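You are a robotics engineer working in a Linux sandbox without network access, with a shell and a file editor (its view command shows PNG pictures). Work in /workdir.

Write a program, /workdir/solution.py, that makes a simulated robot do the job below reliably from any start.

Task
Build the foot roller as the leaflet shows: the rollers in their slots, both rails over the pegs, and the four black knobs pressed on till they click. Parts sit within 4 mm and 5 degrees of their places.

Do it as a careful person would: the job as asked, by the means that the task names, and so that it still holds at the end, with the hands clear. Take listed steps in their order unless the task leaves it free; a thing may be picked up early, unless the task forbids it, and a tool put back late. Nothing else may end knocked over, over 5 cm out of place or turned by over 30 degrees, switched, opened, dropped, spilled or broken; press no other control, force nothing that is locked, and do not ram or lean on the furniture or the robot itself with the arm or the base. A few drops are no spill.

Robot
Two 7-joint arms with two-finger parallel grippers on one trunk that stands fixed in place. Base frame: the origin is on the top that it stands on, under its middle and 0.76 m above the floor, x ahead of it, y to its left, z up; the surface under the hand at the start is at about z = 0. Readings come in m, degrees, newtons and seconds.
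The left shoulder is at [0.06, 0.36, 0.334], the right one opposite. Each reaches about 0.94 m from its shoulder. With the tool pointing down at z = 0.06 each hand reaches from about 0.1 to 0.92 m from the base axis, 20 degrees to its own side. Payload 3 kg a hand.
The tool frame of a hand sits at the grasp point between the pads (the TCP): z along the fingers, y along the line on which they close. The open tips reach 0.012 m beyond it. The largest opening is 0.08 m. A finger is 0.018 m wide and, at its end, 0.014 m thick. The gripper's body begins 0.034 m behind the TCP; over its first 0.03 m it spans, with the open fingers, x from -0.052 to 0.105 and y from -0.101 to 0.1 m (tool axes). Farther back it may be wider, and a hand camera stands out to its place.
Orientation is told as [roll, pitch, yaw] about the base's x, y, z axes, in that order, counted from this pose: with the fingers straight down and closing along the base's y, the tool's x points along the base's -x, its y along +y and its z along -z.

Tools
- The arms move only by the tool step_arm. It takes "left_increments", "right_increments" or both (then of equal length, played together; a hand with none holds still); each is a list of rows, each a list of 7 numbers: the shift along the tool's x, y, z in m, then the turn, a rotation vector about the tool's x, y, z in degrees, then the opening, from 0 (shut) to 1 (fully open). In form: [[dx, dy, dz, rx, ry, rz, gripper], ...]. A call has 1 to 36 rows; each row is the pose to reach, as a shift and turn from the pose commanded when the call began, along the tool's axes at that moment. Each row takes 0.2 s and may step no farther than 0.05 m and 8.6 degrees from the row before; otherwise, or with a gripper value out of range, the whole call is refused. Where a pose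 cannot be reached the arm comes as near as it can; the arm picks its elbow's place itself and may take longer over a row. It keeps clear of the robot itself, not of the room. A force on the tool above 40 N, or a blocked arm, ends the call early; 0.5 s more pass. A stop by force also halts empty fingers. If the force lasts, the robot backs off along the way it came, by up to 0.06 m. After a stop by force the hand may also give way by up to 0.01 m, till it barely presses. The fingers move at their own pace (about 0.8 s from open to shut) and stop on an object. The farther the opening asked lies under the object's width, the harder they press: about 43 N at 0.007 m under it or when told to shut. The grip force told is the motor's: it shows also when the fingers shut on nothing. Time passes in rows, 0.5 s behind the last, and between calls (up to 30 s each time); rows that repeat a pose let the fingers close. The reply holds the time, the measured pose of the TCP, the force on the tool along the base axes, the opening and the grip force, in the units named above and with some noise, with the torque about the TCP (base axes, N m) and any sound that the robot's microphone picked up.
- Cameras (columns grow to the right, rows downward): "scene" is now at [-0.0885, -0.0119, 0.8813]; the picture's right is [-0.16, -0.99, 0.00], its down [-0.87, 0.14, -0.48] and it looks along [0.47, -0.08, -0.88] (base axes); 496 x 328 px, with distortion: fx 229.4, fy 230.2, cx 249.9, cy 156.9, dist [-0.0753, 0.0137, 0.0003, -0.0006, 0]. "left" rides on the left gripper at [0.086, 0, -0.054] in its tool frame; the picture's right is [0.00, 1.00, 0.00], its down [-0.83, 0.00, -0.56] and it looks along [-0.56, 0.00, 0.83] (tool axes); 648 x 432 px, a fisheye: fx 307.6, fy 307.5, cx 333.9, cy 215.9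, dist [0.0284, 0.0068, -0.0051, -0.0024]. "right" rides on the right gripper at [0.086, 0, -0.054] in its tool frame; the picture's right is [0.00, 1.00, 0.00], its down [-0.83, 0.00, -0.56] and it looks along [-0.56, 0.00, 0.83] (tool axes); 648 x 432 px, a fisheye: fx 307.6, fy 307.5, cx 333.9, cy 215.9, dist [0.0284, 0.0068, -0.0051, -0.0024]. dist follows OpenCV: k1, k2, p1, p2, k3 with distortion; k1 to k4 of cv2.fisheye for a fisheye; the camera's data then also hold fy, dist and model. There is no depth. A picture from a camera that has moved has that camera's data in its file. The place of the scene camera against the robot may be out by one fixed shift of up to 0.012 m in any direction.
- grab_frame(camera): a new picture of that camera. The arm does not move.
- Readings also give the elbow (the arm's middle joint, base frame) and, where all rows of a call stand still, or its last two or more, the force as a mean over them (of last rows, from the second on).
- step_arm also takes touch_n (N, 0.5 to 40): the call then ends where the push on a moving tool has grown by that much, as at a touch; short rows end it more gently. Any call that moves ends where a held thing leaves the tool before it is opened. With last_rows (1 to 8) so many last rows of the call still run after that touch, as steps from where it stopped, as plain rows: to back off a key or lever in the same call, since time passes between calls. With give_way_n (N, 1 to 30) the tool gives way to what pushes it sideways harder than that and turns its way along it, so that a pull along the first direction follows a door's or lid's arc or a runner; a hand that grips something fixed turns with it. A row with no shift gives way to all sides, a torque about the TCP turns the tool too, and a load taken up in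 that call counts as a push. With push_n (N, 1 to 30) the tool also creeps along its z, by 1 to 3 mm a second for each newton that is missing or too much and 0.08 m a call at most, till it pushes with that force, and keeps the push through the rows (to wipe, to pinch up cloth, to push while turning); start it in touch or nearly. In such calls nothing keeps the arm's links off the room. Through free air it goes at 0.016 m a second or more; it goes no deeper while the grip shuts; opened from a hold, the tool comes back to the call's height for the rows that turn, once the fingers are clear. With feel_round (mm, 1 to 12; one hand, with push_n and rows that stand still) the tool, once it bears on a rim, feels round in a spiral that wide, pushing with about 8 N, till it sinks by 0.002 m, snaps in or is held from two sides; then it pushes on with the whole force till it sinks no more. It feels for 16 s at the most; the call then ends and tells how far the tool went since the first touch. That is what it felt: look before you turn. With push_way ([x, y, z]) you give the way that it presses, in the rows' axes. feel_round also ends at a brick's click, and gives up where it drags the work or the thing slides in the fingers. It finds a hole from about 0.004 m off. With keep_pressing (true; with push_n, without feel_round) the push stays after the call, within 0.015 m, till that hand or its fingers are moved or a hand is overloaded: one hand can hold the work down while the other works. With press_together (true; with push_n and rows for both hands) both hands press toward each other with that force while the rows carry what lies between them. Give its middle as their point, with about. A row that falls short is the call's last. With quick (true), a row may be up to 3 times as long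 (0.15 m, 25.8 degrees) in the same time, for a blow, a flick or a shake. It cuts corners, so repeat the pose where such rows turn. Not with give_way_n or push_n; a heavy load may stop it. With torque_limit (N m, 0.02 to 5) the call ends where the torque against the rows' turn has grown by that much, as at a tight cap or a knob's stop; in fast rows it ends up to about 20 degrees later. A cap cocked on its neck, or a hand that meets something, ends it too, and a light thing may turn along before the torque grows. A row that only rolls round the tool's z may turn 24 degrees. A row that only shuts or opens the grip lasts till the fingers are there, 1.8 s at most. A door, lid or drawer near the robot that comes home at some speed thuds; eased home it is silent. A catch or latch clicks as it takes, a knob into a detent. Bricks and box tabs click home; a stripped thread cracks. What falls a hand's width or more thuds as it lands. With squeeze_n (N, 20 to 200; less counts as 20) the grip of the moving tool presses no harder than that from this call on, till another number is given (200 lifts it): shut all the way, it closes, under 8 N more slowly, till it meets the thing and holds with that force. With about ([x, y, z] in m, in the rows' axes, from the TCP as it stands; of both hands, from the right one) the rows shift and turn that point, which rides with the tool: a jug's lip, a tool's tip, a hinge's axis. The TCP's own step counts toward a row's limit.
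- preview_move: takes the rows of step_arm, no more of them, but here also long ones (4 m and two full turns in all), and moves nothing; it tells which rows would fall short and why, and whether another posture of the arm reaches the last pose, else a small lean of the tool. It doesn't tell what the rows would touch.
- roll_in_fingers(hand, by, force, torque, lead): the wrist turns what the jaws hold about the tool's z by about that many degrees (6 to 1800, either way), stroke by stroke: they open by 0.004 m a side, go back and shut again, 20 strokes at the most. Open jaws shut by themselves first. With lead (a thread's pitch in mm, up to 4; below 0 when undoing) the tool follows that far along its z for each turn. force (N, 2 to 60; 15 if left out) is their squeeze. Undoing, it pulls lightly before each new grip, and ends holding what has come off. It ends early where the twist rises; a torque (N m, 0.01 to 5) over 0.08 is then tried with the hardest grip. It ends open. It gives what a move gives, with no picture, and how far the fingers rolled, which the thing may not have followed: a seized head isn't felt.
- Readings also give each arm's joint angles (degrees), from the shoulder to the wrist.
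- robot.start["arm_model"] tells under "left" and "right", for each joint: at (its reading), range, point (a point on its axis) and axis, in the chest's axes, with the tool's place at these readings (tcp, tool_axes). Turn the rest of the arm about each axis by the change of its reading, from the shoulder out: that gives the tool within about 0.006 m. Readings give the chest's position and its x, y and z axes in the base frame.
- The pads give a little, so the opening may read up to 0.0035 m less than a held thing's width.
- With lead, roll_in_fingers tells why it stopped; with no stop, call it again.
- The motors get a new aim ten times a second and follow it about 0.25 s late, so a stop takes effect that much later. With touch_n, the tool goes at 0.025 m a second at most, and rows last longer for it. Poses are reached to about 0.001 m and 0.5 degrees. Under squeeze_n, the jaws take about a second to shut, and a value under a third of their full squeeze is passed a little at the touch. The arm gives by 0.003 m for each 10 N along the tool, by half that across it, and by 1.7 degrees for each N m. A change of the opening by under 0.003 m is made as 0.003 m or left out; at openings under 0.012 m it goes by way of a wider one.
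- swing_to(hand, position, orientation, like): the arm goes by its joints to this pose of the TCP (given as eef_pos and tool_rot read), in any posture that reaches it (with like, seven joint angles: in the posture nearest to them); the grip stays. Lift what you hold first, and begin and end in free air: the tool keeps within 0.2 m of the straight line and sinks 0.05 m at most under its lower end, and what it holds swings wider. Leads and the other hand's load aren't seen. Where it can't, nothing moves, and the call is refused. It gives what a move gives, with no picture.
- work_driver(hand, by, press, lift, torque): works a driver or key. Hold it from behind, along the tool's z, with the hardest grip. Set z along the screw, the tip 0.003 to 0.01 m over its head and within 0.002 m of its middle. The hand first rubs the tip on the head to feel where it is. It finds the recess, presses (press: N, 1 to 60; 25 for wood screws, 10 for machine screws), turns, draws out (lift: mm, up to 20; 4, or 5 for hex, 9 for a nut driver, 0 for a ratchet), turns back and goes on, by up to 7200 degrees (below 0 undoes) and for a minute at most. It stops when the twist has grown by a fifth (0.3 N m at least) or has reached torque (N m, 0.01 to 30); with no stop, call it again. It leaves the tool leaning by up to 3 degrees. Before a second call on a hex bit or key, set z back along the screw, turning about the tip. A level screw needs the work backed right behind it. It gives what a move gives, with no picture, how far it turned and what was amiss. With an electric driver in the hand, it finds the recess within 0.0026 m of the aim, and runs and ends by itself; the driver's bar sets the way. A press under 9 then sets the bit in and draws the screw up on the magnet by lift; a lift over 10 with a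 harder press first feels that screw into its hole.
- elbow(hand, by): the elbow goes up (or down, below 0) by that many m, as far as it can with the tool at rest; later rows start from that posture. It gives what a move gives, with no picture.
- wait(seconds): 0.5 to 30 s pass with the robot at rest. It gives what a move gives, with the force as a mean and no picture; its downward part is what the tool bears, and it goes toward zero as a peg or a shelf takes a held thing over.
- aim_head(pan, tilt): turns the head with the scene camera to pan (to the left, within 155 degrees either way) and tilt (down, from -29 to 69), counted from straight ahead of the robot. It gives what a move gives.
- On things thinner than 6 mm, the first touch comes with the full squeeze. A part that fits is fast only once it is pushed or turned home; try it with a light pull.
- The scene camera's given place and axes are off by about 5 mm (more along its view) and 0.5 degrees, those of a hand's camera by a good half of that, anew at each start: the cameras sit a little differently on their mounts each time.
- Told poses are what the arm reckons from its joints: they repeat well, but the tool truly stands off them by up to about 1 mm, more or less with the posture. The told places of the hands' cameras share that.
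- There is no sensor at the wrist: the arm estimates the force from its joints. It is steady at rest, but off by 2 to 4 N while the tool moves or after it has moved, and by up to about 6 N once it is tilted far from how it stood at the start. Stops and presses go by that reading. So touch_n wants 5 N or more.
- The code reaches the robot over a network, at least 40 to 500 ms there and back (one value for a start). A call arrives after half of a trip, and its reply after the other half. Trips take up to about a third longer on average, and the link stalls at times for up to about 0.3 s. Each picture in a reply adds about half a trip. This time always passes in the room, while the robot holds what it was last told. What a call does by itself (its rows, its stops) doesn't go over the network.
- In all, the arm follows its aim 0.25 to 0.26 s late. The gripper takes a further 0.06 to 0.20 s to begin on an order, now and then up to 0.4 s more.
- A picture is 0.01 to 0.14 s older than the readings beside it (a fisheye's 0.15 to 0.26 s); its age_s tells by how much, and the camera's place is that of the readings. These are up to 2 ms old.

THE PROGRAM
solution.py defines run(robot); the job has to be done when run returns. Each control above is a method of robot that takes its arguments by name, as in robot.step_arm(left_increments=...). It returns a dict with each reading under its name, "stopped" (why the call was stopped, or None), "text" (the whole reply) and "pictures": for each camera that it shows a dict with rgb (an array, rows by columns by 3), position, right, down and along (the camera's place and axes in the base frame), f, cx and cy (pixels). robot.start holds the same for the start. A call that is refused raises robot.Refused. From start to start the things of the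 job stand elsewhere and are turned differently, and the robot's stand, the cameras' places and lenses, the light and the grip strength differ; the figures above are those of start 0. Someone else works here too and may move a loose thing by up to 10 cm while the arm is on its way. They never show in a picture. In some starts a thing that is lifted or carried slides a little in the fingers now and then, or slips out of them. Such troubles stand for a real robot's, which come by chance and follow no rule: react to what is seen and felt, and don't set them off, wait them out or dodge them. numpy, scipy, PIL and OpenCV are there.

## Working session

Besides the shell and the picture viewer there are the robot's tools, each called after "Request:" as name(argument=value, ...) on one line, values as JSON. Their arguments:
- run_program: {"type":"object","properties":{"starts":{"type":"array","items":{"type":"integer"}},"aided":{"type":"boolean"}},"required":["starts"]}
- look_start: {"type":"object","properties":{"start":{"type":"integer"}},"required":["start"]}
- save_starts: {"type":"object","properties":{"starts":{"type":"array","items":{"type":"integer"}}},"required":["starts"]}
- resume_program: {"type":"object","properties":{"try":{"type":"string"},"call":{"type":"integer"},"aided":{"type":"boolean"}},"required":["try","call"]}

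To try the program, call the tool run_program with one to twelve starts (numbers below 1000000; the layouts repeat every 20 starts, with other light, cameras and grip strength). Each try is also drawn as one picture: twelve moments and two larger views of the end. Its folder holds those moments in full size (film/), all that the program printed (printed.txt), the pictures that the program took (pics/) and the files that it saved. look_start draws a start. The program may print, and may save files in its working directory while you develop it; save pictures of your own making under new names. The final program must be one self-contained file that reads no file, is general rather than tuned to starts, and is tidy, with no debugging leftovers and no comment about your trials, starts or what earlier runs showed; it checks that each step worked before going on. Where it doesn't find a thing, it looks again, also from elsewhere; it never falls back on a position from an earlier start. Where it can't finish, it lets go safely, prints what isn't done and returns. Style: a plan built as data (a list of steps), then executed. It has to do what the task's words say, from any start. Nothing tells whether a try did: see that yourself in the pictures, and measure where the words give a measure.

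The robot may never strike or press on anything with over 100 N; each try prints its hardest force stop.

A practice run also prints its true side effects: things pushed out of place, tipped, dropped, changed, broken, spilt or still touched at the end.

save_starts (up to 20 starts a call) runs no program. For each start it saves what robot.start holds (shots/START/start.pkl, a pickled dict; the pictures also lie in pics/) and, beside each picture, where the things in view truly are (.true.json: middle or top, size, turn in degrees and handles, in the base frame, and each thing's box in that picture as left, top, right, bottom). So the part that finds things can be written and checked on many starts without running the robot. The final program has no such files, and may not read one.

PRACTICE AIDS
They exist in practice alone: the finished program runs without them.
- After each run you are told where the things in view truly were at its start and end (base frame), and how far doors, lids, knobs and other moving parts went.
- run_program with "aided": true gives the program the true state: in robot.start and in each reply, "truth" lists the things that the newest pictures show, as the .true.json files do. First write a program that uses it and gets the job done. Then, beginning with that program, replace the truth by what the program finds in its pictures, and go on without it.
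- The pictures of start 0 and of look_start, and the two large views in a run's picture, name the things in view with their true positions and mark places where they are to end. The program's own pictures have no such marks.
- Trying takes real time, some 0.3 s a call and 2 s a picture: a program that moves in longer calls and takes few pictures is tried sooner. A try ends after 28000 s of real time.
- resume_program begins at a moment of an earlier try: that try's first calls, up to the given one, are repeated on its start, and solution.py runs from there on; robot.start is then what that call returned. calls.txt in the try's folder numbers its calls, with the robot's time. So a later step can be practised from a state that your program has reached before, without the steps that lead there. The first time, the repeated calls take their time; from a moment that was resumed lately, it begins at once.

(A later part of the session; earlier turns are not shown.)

Request:
run_program(starts=[139,204,205,206,207,208,209,210,211,216,217,218], aided=false)

```text
start 139: the program ran to its end; ended at 558 s after 301 calls; force stops 0; side effects: none; picture: runs/021_start139/film.png
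truly, at the start (base frame, m): foot roller frame middle [0.4, -0.03, 0.034], turned -91.0 degrees; ribbed roller middle [0.366, 0.176, 0.021], turned -2.0 degrees; knobbly roller middle [0.272, 0.18, 0.021], turned -2.0 degrees; beaded roller middle [0.319, 0.178, 0.021], turned -2.0 degrees; beaded roller middle [0.46, 0.172, 0.021], turned -2.0 degrees; knobbly roller middle [0.509, 0.17, 0.021], turned 178.0 degrees; ribbed roller middle [0.415, 0.174, 0.021], turned 178.0 degrees; keeper rail middle [0.371, -0.191, 0.021], turned -87.0 degrees; keeper rail middle [0.374, -0.245, 0.021], turned -87.0 degrees; press knob middle [0.288, -0.313, 0.014], turned -87.0 degrees; press knob middle [0.348, -0.31, 0.014], turned -87.0 degrees; press knob middle [0.407, -0.307, 0.014], turned -87.0 degrees; press knob middle [0.467, -0.304, 0.014], turned -87.0 degrees; table box left latch middle [0.337, -0.427, 0.119], turned to 148.0 degrees (shut 0.0, open 150.0); foot roller leaflet middle [0.689, 0.01, 0.133], turned -97.0 degrees; right foot roller parts tray middle [0.374, -0.248, 0.008], turned -87.0 degrees
truly, at the end (base frame, m): foot roller frame middle [0.397, -0.03, 0.034], turned -91.0 degrees; ribbed roller middle [0.286, -0.028, 0.038], turned -1.0 degrees; knobbly roller middle [0.332, -0.028, 0.038], turned 179.0 degrees; beaded roller middle [0.374, -0.029, 0.038], turned -1.0 degrees; beaded roller middle [0.418, -0.031, 0.038], turned -1.0 degrees; knobbly roller middle [0.462, -0.031, 0.038], turned -1.0 degrees; ribbed roller middle [0.507, -0.033, 0.038], turned 179.0 degrees; keeper rail middle [0.396, -0.102, 0.049], turned -92.0 degrees; keeper rail middle [0.399, 0.042, 0.049], turned -91.0 degrees; press knob middle [0.307, -0.1, 0.065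], turned -178.0 degrees; press knob middle [0.311, 0.044, 0.065], turned -178.0 degrees; press knob middle [0.483, -0.104, 0.065], turned 2.0 degrees; press knob middle [0.486, 0.04, 0.065], turned 2.0 degrees; table box left latch middle [0.337, -0.427, 0.119], turned to 148.0 degrees (shut 0.0, open 150.0)
truly, parts that move: table box left latch turns from 0 (shut) to 150 (open) degrees: 148 at the start, 148 to 148 on the way, 148 at the end; table box carry handle turns from 0 (shut) to 92 (open) degrees: -0 at the start, -0 to -0 on the way, -0 at the end

start 204: the program ran to its end; ended at 564 s after 298 calls; force stops 0; side effects: none; picture: runs/021_start204/film.png
truly, at the start (base frame, m): foot roller frame middle [0.404, -0.084, 0.034], turned -88.0 degrees; ribbed roller middle [0.356, 0.151, 0.021], turned -7.0 degrees; knobbly roller middle [0.263, 0.163, 0.021], turned -7.0 degrees; beaded roller middle [0.309, 0.157, 0.021], turned -7.0 degrees; beaded roller middle [0.449, 0.138, 0.021], turned -7.0 degrees; knobbly roller middle [0.497, 0.132, 0.021], turned 173.0 degrees; ribbed roller middle [0.404, 0.144, 0.021], turned 173.0 degrees; keeper rail middle [0.392, -0.252, 0.021], turned -88.0 degrees; keeper rail middle [0.394, -0.306, 0.021], turned -88.0 degrees; press knob middle [0.307, -0.373, 0.014], turned -88.0 degrees; press knob middle [0.367, -0.37, 0.014], turned -88.0 degrees; press knob middle [0.427, -0.368, 0.014], turned -88.0 degrees; press knob middle [0.487, -0.365, 0.014], turned -88.0 degrees; foot roller leaflet middle [0.718, -0.099, 0.133], turned -85.0 degrees; table box left latch middle [0.337, -0.477, 0.119], turned to 148.0 degrees (shut 0.0, open 150.0); right foot roller parts tray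 middle [0.394, -0.309, 0.008], turned -88.0 degrees
truly, at the end (base frame, m): foot roller frame middle [0.402, -0.084, 0.034], turned -89.0 degrees; ribbed roller middle [0.292, -0.087, 0.038], turned 1.0 degrees; knobbly roller middle [0.336, -0.086, 0.038], turned -179.0 degrees; beaded roller middle [0.379, -0.086, 0.038], turned 1.0 degrees; beaded roller middle [0.424, -0.084, 0.038], turned 1.0 degrees; knobbly roller middle [0.468, -0.083, 0.038], turned 2.0 degrees; ribbed roller middle [0.512, -0.082, 0.038], turned -178.0 degrees; keeper rail middle [0.404, -0.156, 0.049], turned -88.0 degrees; keeper rail middle [0.401, -0.013, 0.049], turned -89.0 degrees; press knob middle [0.316, -0.158, 0.065], turned -175.0 degrees; press knob middle [0.312, -0.015, 0.065], turned -176.0 degrees; press knob middle [0.492, -0.154, 0.065], turned 5.0 degrees; press knob middle [0.488, -0.01, 0.065], turned 4.0 degrees; table box left latch middle [0.337, -0.477, 0.119], turned to 148.0 degrees (shut 0.0, open 150.0)
truly, parts that move: table box left latch turns from 0 (shut) to 150 (open) degrees: 148 at the start, 148 to 148 on the way, 148 at the end; table box carry handle turns from 0 (shut) to 92 (open) degrees: -0 at the start, -0 to -0 on the way, -0 at the end

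start 205: the program ran to its end; ended at 489 s after 309 calls; force stops 0; side effects: none; picture: runs/021_start205/film.png
truly, at the start (base frame, m): foot roller frame middle [0.324, -0.036, 0.034], turned -85.0 degrees; ribbed roller middle [0.322, 0.194, 0.021], turned 7.0 degrees; knobbly roller middle [0.229, 0.183, 0.021], turned 7.0 degrees; beaded roller middle [0.276, 0.189, 0.021], turned 7.0 degrees; beaded roller middle [0.416, 0.205, 0.021], turned 7.0 degrees; knobbly roller middle [0.464, 0.211, 0.021], turned -173.0 degrees; ribbed roller middle [0.371, 0.2, 0.021], turned -173.0 degrees; keeper rail middle [0.329, -0.201, 0.021], turned -91.0 degrees; keeper rail middle [0.328, -0.255, 0.021], turned -91.0 degrees; press knob middle [0.236, -0.316, 0.014], turned -91.0 degrees; press knob middle [0.296, -0.317, 0.014], turned -91.0 degrees; press knob middle [0.356, -0.319, 0.014], turned -91.0 degrees; press knob middle [0.416, -0.32, 0.014], turned -91.0 degrees; foot roller leaflet middle [0.638, 0.008, 0.133], turned -88.0 degrees; table box left latch middle [0.287, -0.427, 0.119], turned to 148.0 degrees (shut 0.0, open 150.0); left foot roller parts tray middle [0.347, 0.197, 0.013], turned -83.0 degrees
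truly, at the end (base frame, m): foot roller frame middle [0.321, -0.035, 0.034], turned -85.0 degrees; ribbed roller middle [0.211, -0.045, 0.038], turned 5.0 degrees; knobbly roller middle [0.255, -0.042, 0.038], turned -175.0 degrees; beaded roller middle [0.3, -0.038, 0.038], turned 5.0 degrees; beaded roller middle [0.343, -0.033, 0.038], turned 5.0 degrees; knobbly roller middle [0.386, -0.03, 0.038], turned 5.0 degrees; ribbed roller middle [0.431, -0.027, 0.038], turned -175.0 degrees; keeper rail middle [0.316, 0.036, 0.049], turned -85.0 degrees; keeper rail middle [0.327, -0.108, 0.049], turned -85.0 degrees; press knob middle [0.239, -0.114, 0.065], turned -170.0 degrees; press knob middle [0.228, 0.029, 0.065], turned -177.0 degrees; press knob middle [0.415, -0.1, 0.065], turned 3.0 degrees; press knob middle [0.403, 0.044, 0.065], turned -17.0 degrees
truly, parts that move: table box left latch turns from 0 (shut) to 150 (open) degrees: 148 at the start, 148 to 148 on the way, 148 at the end; table box carry handle turns from 0 (shut) to 92 (open) degrees: -0 at the start, -0 to -0 on the way, -0 at the end

start 206: the program ran to its end; ended at 522 s after 333 calls; force stops 0; side effects: none; picture: runs/021_start206/film.png
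truly, at the start (base frame, m): foot roller frame middle [0.264, -0.052, 0.034], turned -88.0 degrees; ribbed roller middle [0.254, 0.17, 0.021], turned 3.0 degrees; knobbly roller middle [0.16, 0.165, 0.021], turned 3.0 degrees; beaded roller middle [0.207, 0.168, 0.021], turned 3.0 degrees; beaded roller middle [0.348, 0.175, 0.021], turned 3.0 degrees; knobbly roller middle [0.397, 0.178, 0.021], turned -177.0 degrees; ribbed roller middle [0.303, 0.173, 0.021], turned -177.0 degrees; keeper rail middle [0.299, -0.202, 0.021], turned -88.0 degrees; keeper rail middle [0.301, -0.256, 0.021], turned -88.0 degrees; press knob middle [0.273, -0.32, 0.014], turned -88.0 degrees; press knob middle [0.333, -0.318, 0.014], turned -88.0 degrees; press knob middle [0.392, -0.316, 0.014], turned -88.0 degrees; table box left latch middle [0.237, -0.427, 0.119], turned to 148.0 degrees (shut 0.0, open 150.0); table box carry handle middle [0.487, -0.59, 0.018], turned to -0.0 degrees (shut 0.0, open 92.0); box lid middle [0.5, -0.59, 0.007], turned -92.0 degrees; foot roller leaflet middle [0.598, -0.086, 0.133], turned -98.0 degrees
truly, at the end (base frame, m): foot roller frame middle [0.263, -0.053, 0.034], turned -88.0 degrees; ribbed roller middle [0.153, -0.057, 0.038], turned 2.0 degrees; knobbly roller middle [0.197, -0.055, 0.038], turned -178.0 degrees; beaded roller middle [0.241, -0.054, 0.038], turned 2.0 degrees; beaded roller middle [0.284, -0.053, 0.038], turned 2.0 degrees; knobbly roller middle [0.328, -0.051, 0.038], turned 2.0 degrees; ribbed roller middle [0.373, -0.048, 0.038], turned -178.0 degrees; keeper rail middle [0.266, -0.124, 0.049], turned -88.0 degrees; keeper rail middle [0.259, 0.018, 0.049], turned -88.0 degrees; press knob middle [0.178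, -0.128, 0.065], turned -131.0 degrees; press knob middle [0.172, 0.016, 0.065], turned -176.0 degrees; press knob middle [0.354, -0.121, 0.065], turned 4.0 degrees; press knob middle [0.348, 0.022, 0.065], turned 5.0 degrees
truly, parts that move: table box left latch turns from 0 (shut) to 150 (open) degrees: 148 at the start, 148 to 148 on the way, 148 at the end; table box carry handle turns from 0 (shut) to 92 (open) degrees: -0 at the start, -0 to -0 on the way, -0 at the end

start 207: the program ran to its end; ended at 540 s after 323 calls; force stops 0; side effects: none; picture: runs/021_start207/film.png
truly, at the start (base frame, m): foot roller frame middle [0.267, -0.047, 0.034], turned -88.0 degrees; ribbed roller middle [0.254, 0.182, 0.021], turned 8.0 degrees; knobbly roller middle [0.161, 0.169, 0.021], turned 8.0 degrees; beaded roller middle [0.207, 0.176, 0.021], turned 8.0 degrees; beaded roller middle [0.347, 0.195, 0.021], turned 8.0 degrees; knobbly roller middle [0.395, 0.202, 0.021], turned -172.0 degrees; ribbed roller middle [0.302, 0.189, 0.021], turned -172.0 degrees; keeper rail middle [0.299, -0.199, 0.021], turned -91.0 degrees; keeper rail middle [0.298, -0.253, 0.021], turned -91.0 degrees; press knob middle [0.207, -0.315, 0.014], turned -91.0 degrees; press knob middle [0.267, -0.316, 0.014], turned -91.0 degrees; press knob middle [0.327, -0.317, 0.014], turned -91.0 degrees; press knob middle [0.387, -0.318, 0.014], turned -91.0 degrees; foot roller leaflet middle [0.596, -0.069, 0.133], turned -92.0 degrees; table box left latch middle [0.237, -0.427, 0.119], turned to 148.0 degrees (shut 0.0, open 150.0); right foot roller parts tray middle [0.298, -0.256, 0.008], turned -91.0 degrees
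truly, at the end (base frame, m): foot roller frame middle [0.264, -0.046, 0.034], turned -88.0 degrees; ribbed roller middle [0.154, -0.051, 0.038], turned 3.0 degrees; knobbly roller middle [0.199, -0.048, 0.038], turned 2.0 degrees; beaded roller middle [0.243, -0.046, 0.038], turned 2.0 degrees; beaded roller middle [0.286, -0.044, 0.038], turned 3.0 degrees; knobbly roller middle [0.33, -0.043, 0.038], turned 2.0 degrees; ribbed roller middle [0.374, -0.042, 0.038], turned -177.0 degrees; keeper rail middle [0.261, 0.026, 0.049], turned -87.0 degrees; keeper rail middle [0.267, -0.117, 0.049], turned -87.0 degrees; press knob middle [0.179, -0.121, 0.065], turned -149.0 degrees; press knob middle [0.173, 0.023, 0.065], turned -178.0 degrees; press knob middle [0.355, -0.114, 0.065], turned 2.0 degrees; press knob middle [0.349, 0.03, 0.065], turned 1.0 degrees
truly, parts that move: table box left latch turns from 0 (shut) to 150 (open) degrees: 148 at the start, 148 to 148 on the way, 148 at the end; table box carry handle turns from 0 (shut) to 92 (open) degrees: -0 at the start, -0 to -0 on the way, -0 at the end

start 208: the program ran to its end; ended at 490 s after 304 calls; force stops 0; side effects: none; picture: runs/021_start208/film.png
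truly, at the start (base frame, m): foot roller frame middle [0.315, -0.047, 0.034], turned -87.0 degrees; ribbed roller middle [0.333, 0.19, 0.021], turned 0.0 degrees; knobbly roller middle [0.239, 0.189, 0.021], turned 0.0 degrees; beaded roller middle [0.286, 0.19, 0.021], turned 0.0 degrees; beaded roller middle [0.427, 0.19, 0.021], turned 0.0 degrees; knobbly roller middle [0.475, 0.19, 0.021], turned -180.0 degrees; ribbed roller middle [0.381, 0.19, 0.021], turned -180.0 degrees; keeper rail middle [0.34, -0.196, 0.021], turned -90.0 degrees; keeper rail middle [0.34, -0.25, 0.021], turned -90.0 degrees; press knob middle [0.25, -0.313, 0.014], turned -90.0 degrees; press knob middle [0.31, -0.313, 0.014], turned -90.0 degrees; press knob middle [0.37, -0.313, 0.014], turned -90.0 degrees; press knob middle [0.43, -0.313, 0.014], turned -90.0 degrees; foot roller leaflet middle [0.652, -0.071, 0.133], turned -88.0 degrees; table box left latch middle [0.287, -0.427, 0.119], turned to 148.0 degrees (shut 0.0, open 150.0); right foot roller parts tray middle [0.34, -0.253, 0.008], turned -90.0 degrees
truly, at the end (base frame, m): foot roller frame middle [0.313, -0.047, 0.034], turned -86.0 degrees; ribbed roller middle [0.204, -0.053, 0.038], turned 4.0 degrees; knobbly roller middle [0.248, -0.051, 0.038], turned -176.0 degrees; beaded roller middle [0.291, -0.05, 0.038], turned 4.0 degrees; beaded roller middle [0.334, -0.046, 0.038], turned 4.0 degrees; knobbly roller middle [0.379, -0.043, 0.038], turned 4.0 degrees; ribbed roller middle [0.423, -0.041, 0.038], turned -176.0 degrees; keeper rail middle [0.318, -0.119, 0.049], turned -87.0 degrees; keeper rail middle [0.309, 0.025, 0.049], turned -86.0 degrees; press knob middle [0.23, -0.124, 0.065], turned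 -161.0 degrees; press knob middle [0.221, 0.02, 0.065], turned -176.0 degrees; press knob middle [0.405, -0.113, 0.065], turned 3.0 degrees; press knob middle [0.396, 0.031, 0.065], turned 4.0 degrees
truly, parts that move: table box left latch turns from 0 (shut) to 150 (open) degrees: 148 at the start, 148 to 148 on the way, 148 at the end; table box carry handle turns from 0 (shut) to 92 (open) degrees: -0 at the start, -0 to -0 on the way, -0 at the end

start 209: the program ran to its end; ended at 489 s after 304 calls; force stops 0; side effects: none; picture: runs/021_start209/film.png
truly, at the start (base frame, m): foot roller frame middle [0.368, -0.016, 0.034], turned -90.0 degrees; ribbed roller middle [0.321, 0.202, 0.021], turned -4.0 degrees; knobbly roller middle [0.227, 0.208, 0.021], turned -4.0 degrees; beaded roller middle [0.274, 0.205, 0.021], turned -4.0 degrees; beaded roller middle [0.415, 0.196, 0.021], turned -4.0 degrees; knobbly roller middle [0.464, 0.192, 0.021], turned 176.0 degrees; ribbed roller middle [0.37, 0.199, 0.021], turned 176.0 degrees; keeper rail middle [0.34, -0.196, 0.021], turned -90.0 degrees; keeper rail middle [0.34, -0.25, 0.021], turned -90.0 degrees; press knob middle [0.25, -0.313, 0.014], turned -90.0 degrees; press knob middle [0.31, -0.313, 0.014], turned -90.0 degrees; press knob middle [0.37, -0.313, 0.014], turned -90.0 degrees; press knob middle [0.43, -0.313, 0.014], turned -90.0 degrees; foot roller leaflet middle [0.656, -0.04, 0.133], turned -83.0 degrees; table box left latch middle [0.287, -0.427, 0.119], turned to 148.0 degrees (shut 0.0, open 150.0); right foot roller parts tray middle [0.34, -0.253, 0.008], turned -90.0 degrees
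truly, at the end (base frame, m): foot roller frame middle [0.364, -0.015, 0.034], turned -89.0 degrees; ribbed roller middle [0.254, -0.017, 0.038], turned 1.0 degrees; knobbly roller middle [0.299, -0.017, 0.038], turned -179.0 degrees; beaded roller middle [0.342, -0.016, 0.038], turned 1.0 degrees; beaded roller middle [0.386, -0.016, 0.038], turned 1.0 degrees; knobbly roller middle [0.43, -0.014, 0.038], turned 1.0 degrees; ribbed roller middle [0.474, -0.014, 0.038], turned -179.0 degrees; keeper rail middle [0.366, -0.087, 0.049], turned -89.0 degrees; keeper rail middle [0.363, 0.056, 0.049], turned -89.0 degrees; press knob middle [0.277, -0.088, 0.065], turned -163.0 degrees; press knob middle [0.275, 0.056, 0.065], turned -180.0 degrees; press knob middle [0.453, -0.086, 0.065], turned 1.0 degrees; press knob middle [0.451, 0.058, 0.065], turned 1.0 degrees
truly, parts that move: table box left latch turns from 0 (shut) to 150 (open) degrees: 148 at the start, 148 to 148 on the way, 148 at the end; table box carry handle turns from 0 (shut) to 92 (open) degrees: -0 at the start, -0 to -0 on the way, -0 at the end

start 210: the program ran to its end; ended at 605 s after 301 calls; force stops 0; side effects: none; picture: runs/021_start210/film.png
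truly, at the start (base frame, m): foot roller frame middle [0.331, -0.045, 0.034], turned -86.0 degrees; ribbed roller middle [0.298, 0.205, 0.021], turned -7.0 degrees; knobbly roller middle [0.205, 0.217, 0.021], turned -7.0 degrees; beaded roller middle [0.251, 0.211, 0.021], turned -7.0 degrees; beaded roller middle [0.391, 0.193, 0.021], turned -7.0 degrees; knobbly roller middle [0.439, 0.186, 0.021], turned 173.0 degrees; ribbed roller middle [0.346, 0.199, 0.021], turned 173.0 degrees; keeper rail middle [0.34, -0.196, 0.021], turned -90.0 degrees; keeper rail middle [0.34, -0.25, 0.021], turned -90.0 degrees; press knob middle [0.25, -0.313, 0.014], turned -90.0 degrees; press knob middle [0.31, -0.313, 0.014], turned -90.0 degrees; press knob middle [0.37, -0.313, 0.014], turned -90.0 degrees; press knob middle [0.43, -0.313, 0.014], turned -90.0 degrees; foot roller leaflet middle [0.62, -0.055, 0.133], turned -89.0 degrees; table box left latch middle [0.287, -0.427, 0.119], turned to 148.0 degrees (shut 0.0, open 150.0); table box carry handle middle [0.537, -0.59, 0.018], turned to -0.0 degrees (shut 0.0, open 92.0)
truly, at the end (base frame, m): foot roller frame middle [0.33, -0.044, 0.034], turned -86.0 degrees; ribbed roller middle [0.22, -0.053, 0.038], turned 4.0 degrees; knobbly roller middle [0.264, -0.048, 0.038], turned -176.0 degrees; beaded roller middle [0.308, -0.046, 0.038], turned -176.0 degrees; beaded roller middle [0.351, -0.044, 0.038], turned 4.0 degrees; knobbly roller middle [0.395, -0.04, 0.038], turned 4.0 degrees; ribbed roller middle [0.439, -0.038, 0.038], turned -176.0 degrees; keeper rail middle [0.325, 0.027, 0.049], turned -86.0 degrees; keeper rail middle [0.335, -0.116, 0.049], turned -86.0 degrees; press knob middle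 [0.247, -0.122, 0.065], turned -160.0 degrees; press knob middle [0.237, 0.021, 0.065], turned -176.0 degrees; press knob middle [0.422, -0.11, 0.065], turned 4.0 degrees; press knob middle [0.412, 0.033, 0.065], turned 4.0 degrees
truly, parts that move: table box left latch turns from 0 (shut) to 150 (open) degrees: 148 at the start, 148 to 148 on the way, 148 at the end; table box carry handle turns from 0 (shut) to 92 (open) degrees: -0 at the start, -0 to -0 on the way, -0 at the end

start 211: the program ran to its end; ended at 489 s after 328 calls; force stops 0; side effects: none; picture: runs/021_start211/film.png
truly, at the start (base frame, m): foot roller frame middle [0.41, -0.089, 0.034], turned -89.0 degrees; ribbed roller middle [0.35, 0.15, 0.021], turned -6.0 degrees; knobbly roller middle [0.256, 0.159, 0.021], turned -6.0 degrees; beaded roller middle [0.303, 0.155, 0.021], turned -6.0 degrees; beaded roller middle [0.444, 0.141, 0.021], turned -6.0 degrees; knobbly roller middle [0.492, 0.137, 0.021], turned 175.0 degrees; ribbed roller middle [0.398, 0.146, 0.021], turned 175.0 degrees; keeper rail middle [0.336, -0.271, 0.021], turned -80.0 degrees; keeper rail middle [0.345, -0.324, 0.021], turned -80.0 degrees; press knob middle [0.267, -0.402, 0.014], turned -80.0 degrees; press knob middle [0.326, -0.392, 0.014], turned -80.0 degrees; press knob middle [0.385, -0.381, 0.014], turned -80.0 degrees; press knob middle [0.444, -0.371, 0.014], turned -80.0 degrees; table box left latch middle [0.337, -0.477, 0.119], turned to 148.0 degrees (shut 0.0, open 150.0); right foot roller parts tray middle [0.346, -0.327, 0.008], turned -80.0 degrees; storage box middle [0.34, -0.65, 0.08], turned -89.0 degrees
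truly, at the end (base frame, m): foot roller frame middle [0.41, -0.089, 0.034], turned -89.0 degrees; ribbed roller middle [0.3, -0.092, 0.038], turned 1.0 degrees; knobbly roller middle [0.345, -0.091, 0.038], turned 1.0 degrees; beaded roller middle [0.389, -0.09, 0.038], turned 1.0 degrees; beaded roller middle [0.433, -0.09, 0.038], turned 1.0 degrees; knobbly roller middle [0.476, -0.089, 0.038], turned 1.0 degrees; ribbed roller middle [0.52, -0.088, 0.038], turned -178.0 degrees; keeper rail middle [0.412, -0.161, 0.049], turned -89.0 degrees; keeper rail middle [0.409, -0.018, 0.049], turned -89.0 degrees; press knob middle [0.324, -0.163, 0.065], turned -167.0 degrees; press knob middle [0.321, -0.019, 0.065], turned -166.0 degrees; press knob middle [0.5, -0.159, 0.065], turned 19.0 degrees; press knob middle [0.497, -0.015, 0.065], turned 17.0 degrees; table box left latch middle [0.337, -0.477, 0.119], turned to 148.0 degrees (shut 0.0, open 150.0)
truly, parts that move: table box left latch turns from 0 (shut) to 150 (open) degrees: 148 at the start, 148 to 148 on the way, 148 at the end

start 216: the program ran to its end; ended at 584 s after 337 calls; force stops 0; side effects: none; picture: runs/021_start216/film.png
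truly, at the start (base frame, m): foot roller frame middle [0.309, -0.128, 0.034], turned -96.0 degrees; ribbed roller middle [0.311, 0.114, 0.021], turned 4.0 degrees; knobbly roller middle [0.217, 0.107, 0.021], turned 4.0 degrees; beaded roller middle [0.264, 0.11, 0.021], turned 4.0 degrees; beaded roller middle [0.405, 0.121, 0.021], turned 4.0 degrees; knobbly roller middle [0.453, 0.125, 0.021], turned -176.0 degrees; ribbed roller middle [0.36, 0.118, 0.021], turned -176.0 degrees; keeper rail middle [0.34, -0.296, 0.021], turned -90.0 degrees; keeper rail middle [0.34, -0.35, 0.021], turned -90.0 degrees; press knob middle [0.25, -0.413, 0.014], turned -90.0 degrees; press knob middle [0.31, -0.413, 0.014], turned -90.0 degrees; press knob middle [0.37, -0.413, 0.014], turned -90.0 degrees; press knob middle [0.43, -0.413, 0.014], turned -90.0 degrees; foot roller leaflet middle [0.665, -0.153, 0.133], turned -90.0 degrees; table box left latch middle [0.287, -0.527, 0.119], turned to 148.0 degrees (shut 0.0, open 150.0); storage box middle [0.29, -0.7, 0.08], turned -89.0 degrees
truly, at the end (base frame, m): foot roller frame middle [0.308, -0.128, 0.034], turned -96.0 degrees; ribbed roller middle [0.199, -0.117, 0.038], turned -6.0 degrees; knobbly roller middle [0.243, -0.121, 0.038], turned 174.0 degrees; beaded roller middle [0.287, -0.127, 0.038], turned 174.0 degrees; beaded roller middle [0.33, -0.131, 0.038], turned -6.0 degrees; knobbly roller middle [0.373, -0.134, 0.038], turned -6.0 degrees; ribbed roller middle [0.418, -0.14, 0.038], turned 174.0 degrees; keeper rail middle [0.316, -0.056, 0.049], turned -95.0 degrees; keeper rail middle [0.302, -0.199, 0.049], turned -96.0 degrees; press knob middle [0.214, -0.191, 0.065], turned -157.0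 degrees; press knob middle [0.228, -0.047, 0.065], turned 175.0 degrees; press knob middle [0.389, -0.208, 0.065], turned -6.0 degrees; press knob middle [0.403, -0.065, 0.065], turned -6.0 degrees
truly, parts that move: table box left latch turns from 0 (shut) to 150 (open) degrees: 148 at the start, 148 to 148 on the way, 148 at the end; table box carry handle turns from 0 (shut) to 92 (open) degrees: -0 at the start, -0 to -0 on the way, -0 at the end

start 217: the program ran to its end; ended at 569 s after 338 calls; force stops 0; side effects: none; picture: runs/021_start217/film.png
truly, at the start (base frame, m): foot roller frame middle [0.407, -0.092, 0.034], turned -89.0 degrees; ribbed roller middle [0.357, 0.13, 0.021], turned -1.0 degrees; knobbly roller middle [0.263, 0.131, 0.021], turned -1.0 degrees; beaded roller middle [0.31, 0.131, 0.021], turned -1.0 degrees; beaded roller middle [0.451, 0.129, 0.021], turned -1.0 degrees; knobbly roller middle [0.499, 0.128, 0.021], turned 179.0 degrees; ribbed roller middle [0.405, 0.129, 0.021], turned 179.0 degrees; keeper rail middle [0.348, -0.25, 0.021], turned -93.0 degrees; keeper rail middle [0.345, -0.304, 0.021], turned -93.0 degrees; press knob middle [0.252, -0.362, 0.014], turned -93.0 degrees; press knob middle [0.312, -0.365, 0.014], turned -93.0 degrees; press knob middle [0.372, -0.369, 0.014], turned -93.0 degrees; press knob middle [0.432, -0.372, 0.014], turned -93.0 degrees; table box left latch middle [0.337, -0.477, 0.119], turned to 148.0 degrees (shut 0.0, open 150.0); foot roller leaflet middle [0.677, -0.062, 0.133], turned -92.0 degrees; left foot roller parts tray middle [0.381, 0.13, 0.013], turned -91.0 degrees
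truly, at the end (base frame, m): foot roller frame middle [0.404, -0.09, 0.034], turned -89.0 degrees; ribbed roller middle [0.294, -0.092, 0.038], turned 1.0 degrees; knobbly roller middle [0.337, -0.092, 0.038], turned -179.0 degrees; beaded roller middle [0.382, -0.091, 0.038], turned -179.0 degrees; beaded roller middle [0.427, -0.09, 0.038], turned 1.0 degrees; knobbly roller middle [0.47, -0.088, 0.038], turned 1.0 degrees; ribbed roller middle [0.514, -0.088, 0.038], turned -179.0 degrees; keeper rail middle [0.403, -0.018, 0.049], turned -89.0 degrees; keeper rail middle [0.404, -0.162, 0.049], turned -89.0 degrees; press knob middle [0.317, -0.164, 0.065], turned -152.0 degrees; press knob middle [0.314, -0.02, 0.065], turned 178.0 degrees; press knob middle [0.493, -0.16, 0.065], turned -2.0 degrees; press knob middle [0.49, -0.016, 0.065], turned -3.0 degrees; table box left latch middle [0.337, -0.477, 0.119], turned to 148.0 degrees (shut 0.0, open 150.0)
truly, parts that move: table box left latch turns from 0 (shut) to 150 (open) degrees: 148 at the start, 148 to 148 on the way, 148 at the end

start 218: the program ran to its end; ended at 518 s after 293 calls; force stops 0; side effects: none; picture: runs/021_start218/film.png
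truly, at the start (base frame, m): foot roller frame middle [0.319, -0.035, 0.034], turned -97.0 degrees; ribbed roller middle [0.322, 0.199, 0.021], turned 6.0 degrees; knobbly roller middle [0.229, 0.189, 0.021], turned 6.0 degrees; beaded roller middle [0.275, 0.194, 0.021], turned 6.0 degrees; beaded roller middle [0.416, 0.208, 0.021], turned 6.0 degrees; knobbly roller middle [0.464, 0.213, 0.021], turned -174.0 degrees; ribbed roller middle [0.371, 0.204, 0.021], turned -174.0 degrees; keeper rail middle [0.353, -0.197, 0.021], turned -90.0 degrees; keeper rail middle [0.353, -0.251, 0.021], turned -90.0 degrees; press knob middle [0.264, -0.315, 0.014], turned -90.0 degrees; press knob middle [0.324, -0.314, 0.014], turned -90.0 degrees; press knob middle [0.384, -0.314, 0.014], turned -90.0 degrees; press knob middle [0.444, -0.313, 0.014], turned -90.0 degrees; foot roller leaflet middle [0.665, 0.014, 0.133], turned -87.0 degrees; left foot roller parts tray middle [0.346, 0.201, 0.013], turned -84.0 degrees; tee shirt middle [0.486, 0.46, 0.022], its own corners (two of the hem, then the upper outer ends) [[0.741, 0.346, 0.003], [0.741, 0.508, 0.009], [0.396, 0.555, 0.035], [0.385, 0.353, 0.046]], the middle of its top edge [0.266, 0.464, 0.008], 34% lying open
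truly, at the end (base frame, m): foot roller frame middle [0.319, -0.036, 0.034], turned -97.0 degrees; ribbed roller middle [0.21, -0.023, 0.038], turned -7.0 degrees; knobbly roller middle [0.254, -0.029, 0.038], turned 173.0 degrees; beaded roller middle [0.297, -0.034, 0.038], turned -7.0 degrees; beaded roller middle [0.34, -0.038, 0.038], turned -7.0 degrees; knobbly roller middle [0.384, -0.045, 0.038], turned -7.0 degrees; ribbed roller middle [0.429, -0.049, 0.038], turned 173.0 degrees; keeper rail middle [0.311, -0.107, 0.049], turned -97.0 degrees; keeper rail middle [0.327, 0.036, 0.049], turned -96.0 degrees; press knob middle [0.223, -0.097, 0.065], turned -171.0 degrees; press knob middle [0.24, 0.046, 0.065], turned 174.0 degrees; press knob middle [0.398, -0.117, 0.065], turned -6.0 degrees; press knob middle [0.415, 0.026, 0.065], turned -7.0 degrees
truly, parts that move: table box left latch turns from 0 (shut) to 150 (open) degrees: 148 at the start, 148 to 148 on the way, 148 at the end; table box carry handle turns from 0 (shut) to 92 (open) degrees: -0 at the start, -0 to -0 on the way, -0 at the end
```

```bash
cd /workdir; cat > dev/t45.py <<'E'
import numpy as np
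# frame x y yaw; six rollers x y yaw (ribbed, knobbly, beaded, beaded, knobbly, ribbed); two rails x y yaw; four knobs x y
D={139:"397 -30 -91 286 -28 -1 332 -28 179 374 -29 -1 418 -31 -1 462 -31 -1 507 -33 179 396 -102 -92 399 42 -91 307 -100 311 44 483 -104 486 40",
204:"402 -84 -89 292 -87 1 336 -86 -179 379 -86 1 424 -84 1 468 -83 2 512 -82 -178 404 -156 -88 401 -13 -89 316 -158 312 -15 492 -154 488 -10",
205:"321 -35 -85 211 -45 5 255 -42 -175 300 -38 5 343 -33 5 386 -30 5 431 -27 -175 316 36 -85 327 -108 -85 239 -114 228 29 415 -100 403 44",
206:"263 -53 -88 153 -57 2 197 -55 -178 241 -54 2 284 -53 2 328 -51 2 373 -48 -178 266 -124 -88 259 18 -88 178 -128 172 16 354 -121 348 22",
207:"264 -46 -88 154 -51 3 199 -48 2 243 -46 2 286 -44 3 330 -43 2 374 -42 -177 261 26 -87 267 -117 -87 179 -121 173 23 355 -114 349 30",
208:"313 -47 -86 204 -53 4 248 -51 -176 291 -50 4 334 -46 4 379 -43 4 423 -41 -176 318 -119 -87 309 25 -86 230 -124 221 20 405 -113 396 31",
209:"364 -15 -89 254 -17 1 299 -17 -179 342 -16 1 386 -16 1 430 -14 1 474 -14 -179 366 -87 -89 363 56 -89 277 -88 275 56 453 -86 451 58",
210:"330 -44 -86 220 -53 4 264 -48 -176 308 -46 -176 351 -44 4 395 -40 4 439 -38 -176 325 27 -86 335 -116 -86 247 -122 237 21 422 -110 412 33",
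211:"410 -89 -89 300 -92 1 345 -91 1 389 -90 1 433 -90 1 476 -89 1 520 -88 -178 412 -161 -89 409 -18 -89 324 -163 321 -19 500 -159 497 -15",
216:"308 -128 -96 199 -117 -6 243 -121 174 287 -127 174 330 -131 -6 373 -134 -6 418 -140 174 316 -56 -95 302 -199 -96 214 -191 228 -47 389 -208 403 -65",
217:"404 -90 -89 294 -92 1 337 -92 -179 382 -91 -179 427 -90 1 470 -88 1 514 -88 -179 403 -18 -89 404 -162 -89 317 -164 314 -20 493 -160 490 -16",
218:"319 -36 -97 210 -23 -7 254 -29 173 297 -34 -7 340 -38 -7 384 -45 -7 429 -49 173 311 -107 -97 327 36 -96 223 -97 240 46 398 -117 415 26"}
w=lambda a:abs((a+90)%180-90)
for s,t in D.items():
    v=np.array(t.split(),float); f=v[:3]; a=np.radians(f[2]+90); R=np.array([[np.cos(a),-np.sin(a)],[np.sin(a),np.cos(a)]])
    ro,ra,k=v[3:21].reshape(6,3),v[21:27].reshape(2,3),v[27:].reshape(4,2); L=lambda p:(p[:,:2]-f[:2])@R
    e1=np.linalg.norm(L(ro)-np.c_[(np.arange(6)-2.5)*44,np.zeros(6)],axis=1).max()
    e2=np.linalg.norm(abs(L(ra))-[0,72],axis=1).max(); e3=np.linalg.norm(abs(L(k))-[88,72],axis=1).max()
    print(s,'worst mm: rollers %.1f rails %.1f knobs %.1f; worst deg %.0f'%(e1,e2,e3,max(w(ro[:,2]-f[2]-90).max(),w(ra[:,2]-f[2]).max())))
E
python dev/t45.py; wc -c runs/021*/printed.txt | tail -13; cmp solution.py runs/021_start218/solution.py && echo same; ls runs/021_start218/film; python - <<'E'
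import cv2,glob,numpy as np,json
ims=[]
for r in sorted(glob.glob('/workdir/runs/021*')):
    f=sorted(glob.glob(r+'/film/*'))
    f=[x for x in f if x.endswith(('png','jpg'))]
    im=cv2.imread(r+'/film.png')[400:600,960:1280]
    im=cv2.resize(im,(480,300),interpolation=cv2.INTER_CUBIC); cv2.putText(im,r[-3:],(420,290),0,0.7,(0,0,255),2); ims.append(im)
cv2.imwrite('/workdir/pics/end_021.png',np.vstack([np.hstack(ims[i:i+3]) for i in range(0,12,3)]))
E
```

```text
139 worst mm: rollers 1.3 rails 0.7 knobs 0.9; worst deg 1
204 worst mm: rollers 1.9 rails 1.0 knobs 1.6; worst deg 1
205 worst mm: rollers 1.6 rails 1.5 knobs 0.9; worst deg 0
206 worst mm: rollers 1.3 rails 1.8 knobs 1.0; worst deg 0
207 worst mm: rollers 1.3 rails 1.1 knobs 1.1; worst deg 1
208 worst mm: rollers 1.8 rails 1.0 knobs 1.5; worst deg 1
209 worst mm: rollers 1.4 rails 1.0 knobs 0.6; worst deg 0
210 worst mm: rollers 1.8 rails 0.8 knobs 1.2; worst deg 0
211 worst mm: rollers 1.7 rails 1.0 knobs 0.9; worst deg 1
216 worst mm: rollers 1.6 rails 1.6 knobs 1.3; worst deg 1
217 worst mm: rollers 1.3 rails 1.3 knobs 0.9; worst deg 0
218 worst mm: rollers 1.2 rails 0.9 knobs 1.3; worst deg 1
0 runs/021_start139/printed.txt
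0 runs/021_start204/printed.txt
0 runs/021_start205/printed.txt
0 runs/021_start206/printed.txt
0 runs/021_start207/printed.txt
0 runs/021_start208/printed.txt
0 runs/021_start209/printed.txt
0 runs/021_start210/printed.txt
0 runs/021_start211/printed.txt
0 runs/021_start216/printed.txt
0 runs/021_start217/printed.txt
0 runs/021_start218/printed.txt
0 total
same
00_0s.png
01_26s.png
02_56s.png
03_91s.png
04_117s.png
05_147s.png
06_179s.png
07_222s.png
08_279s.png
09_347s.png
10_429s.png
11_518s.png
```

View /workdir/pics/end_021.png

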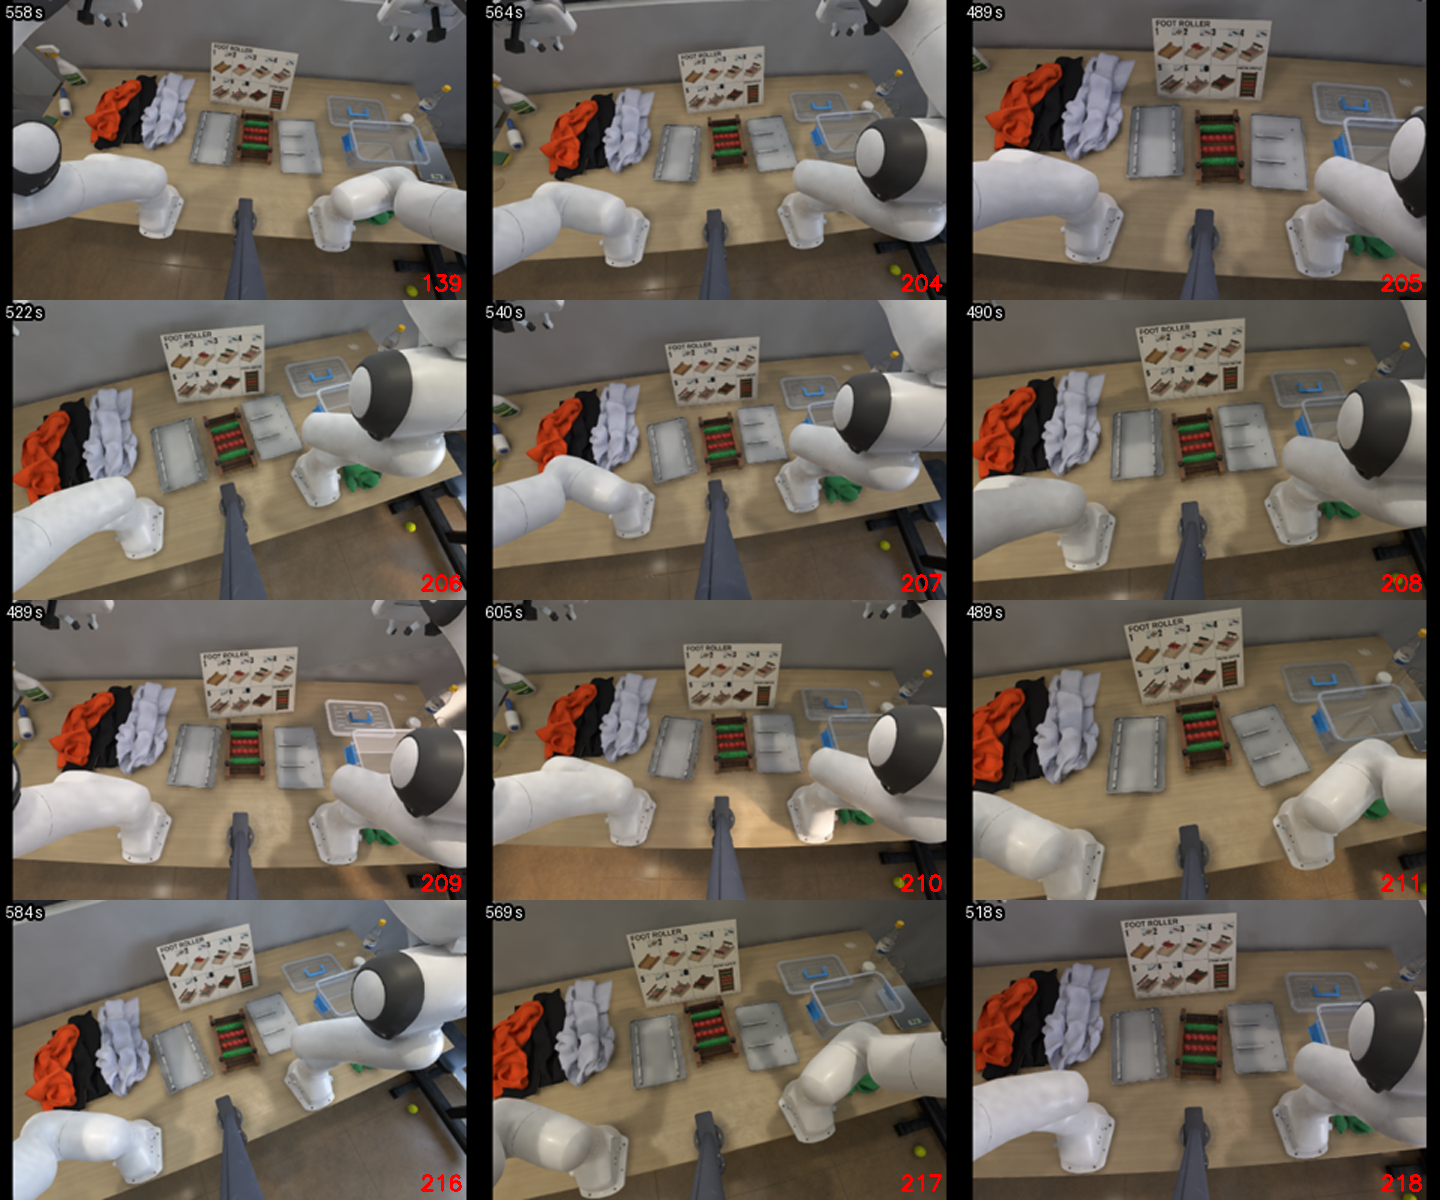

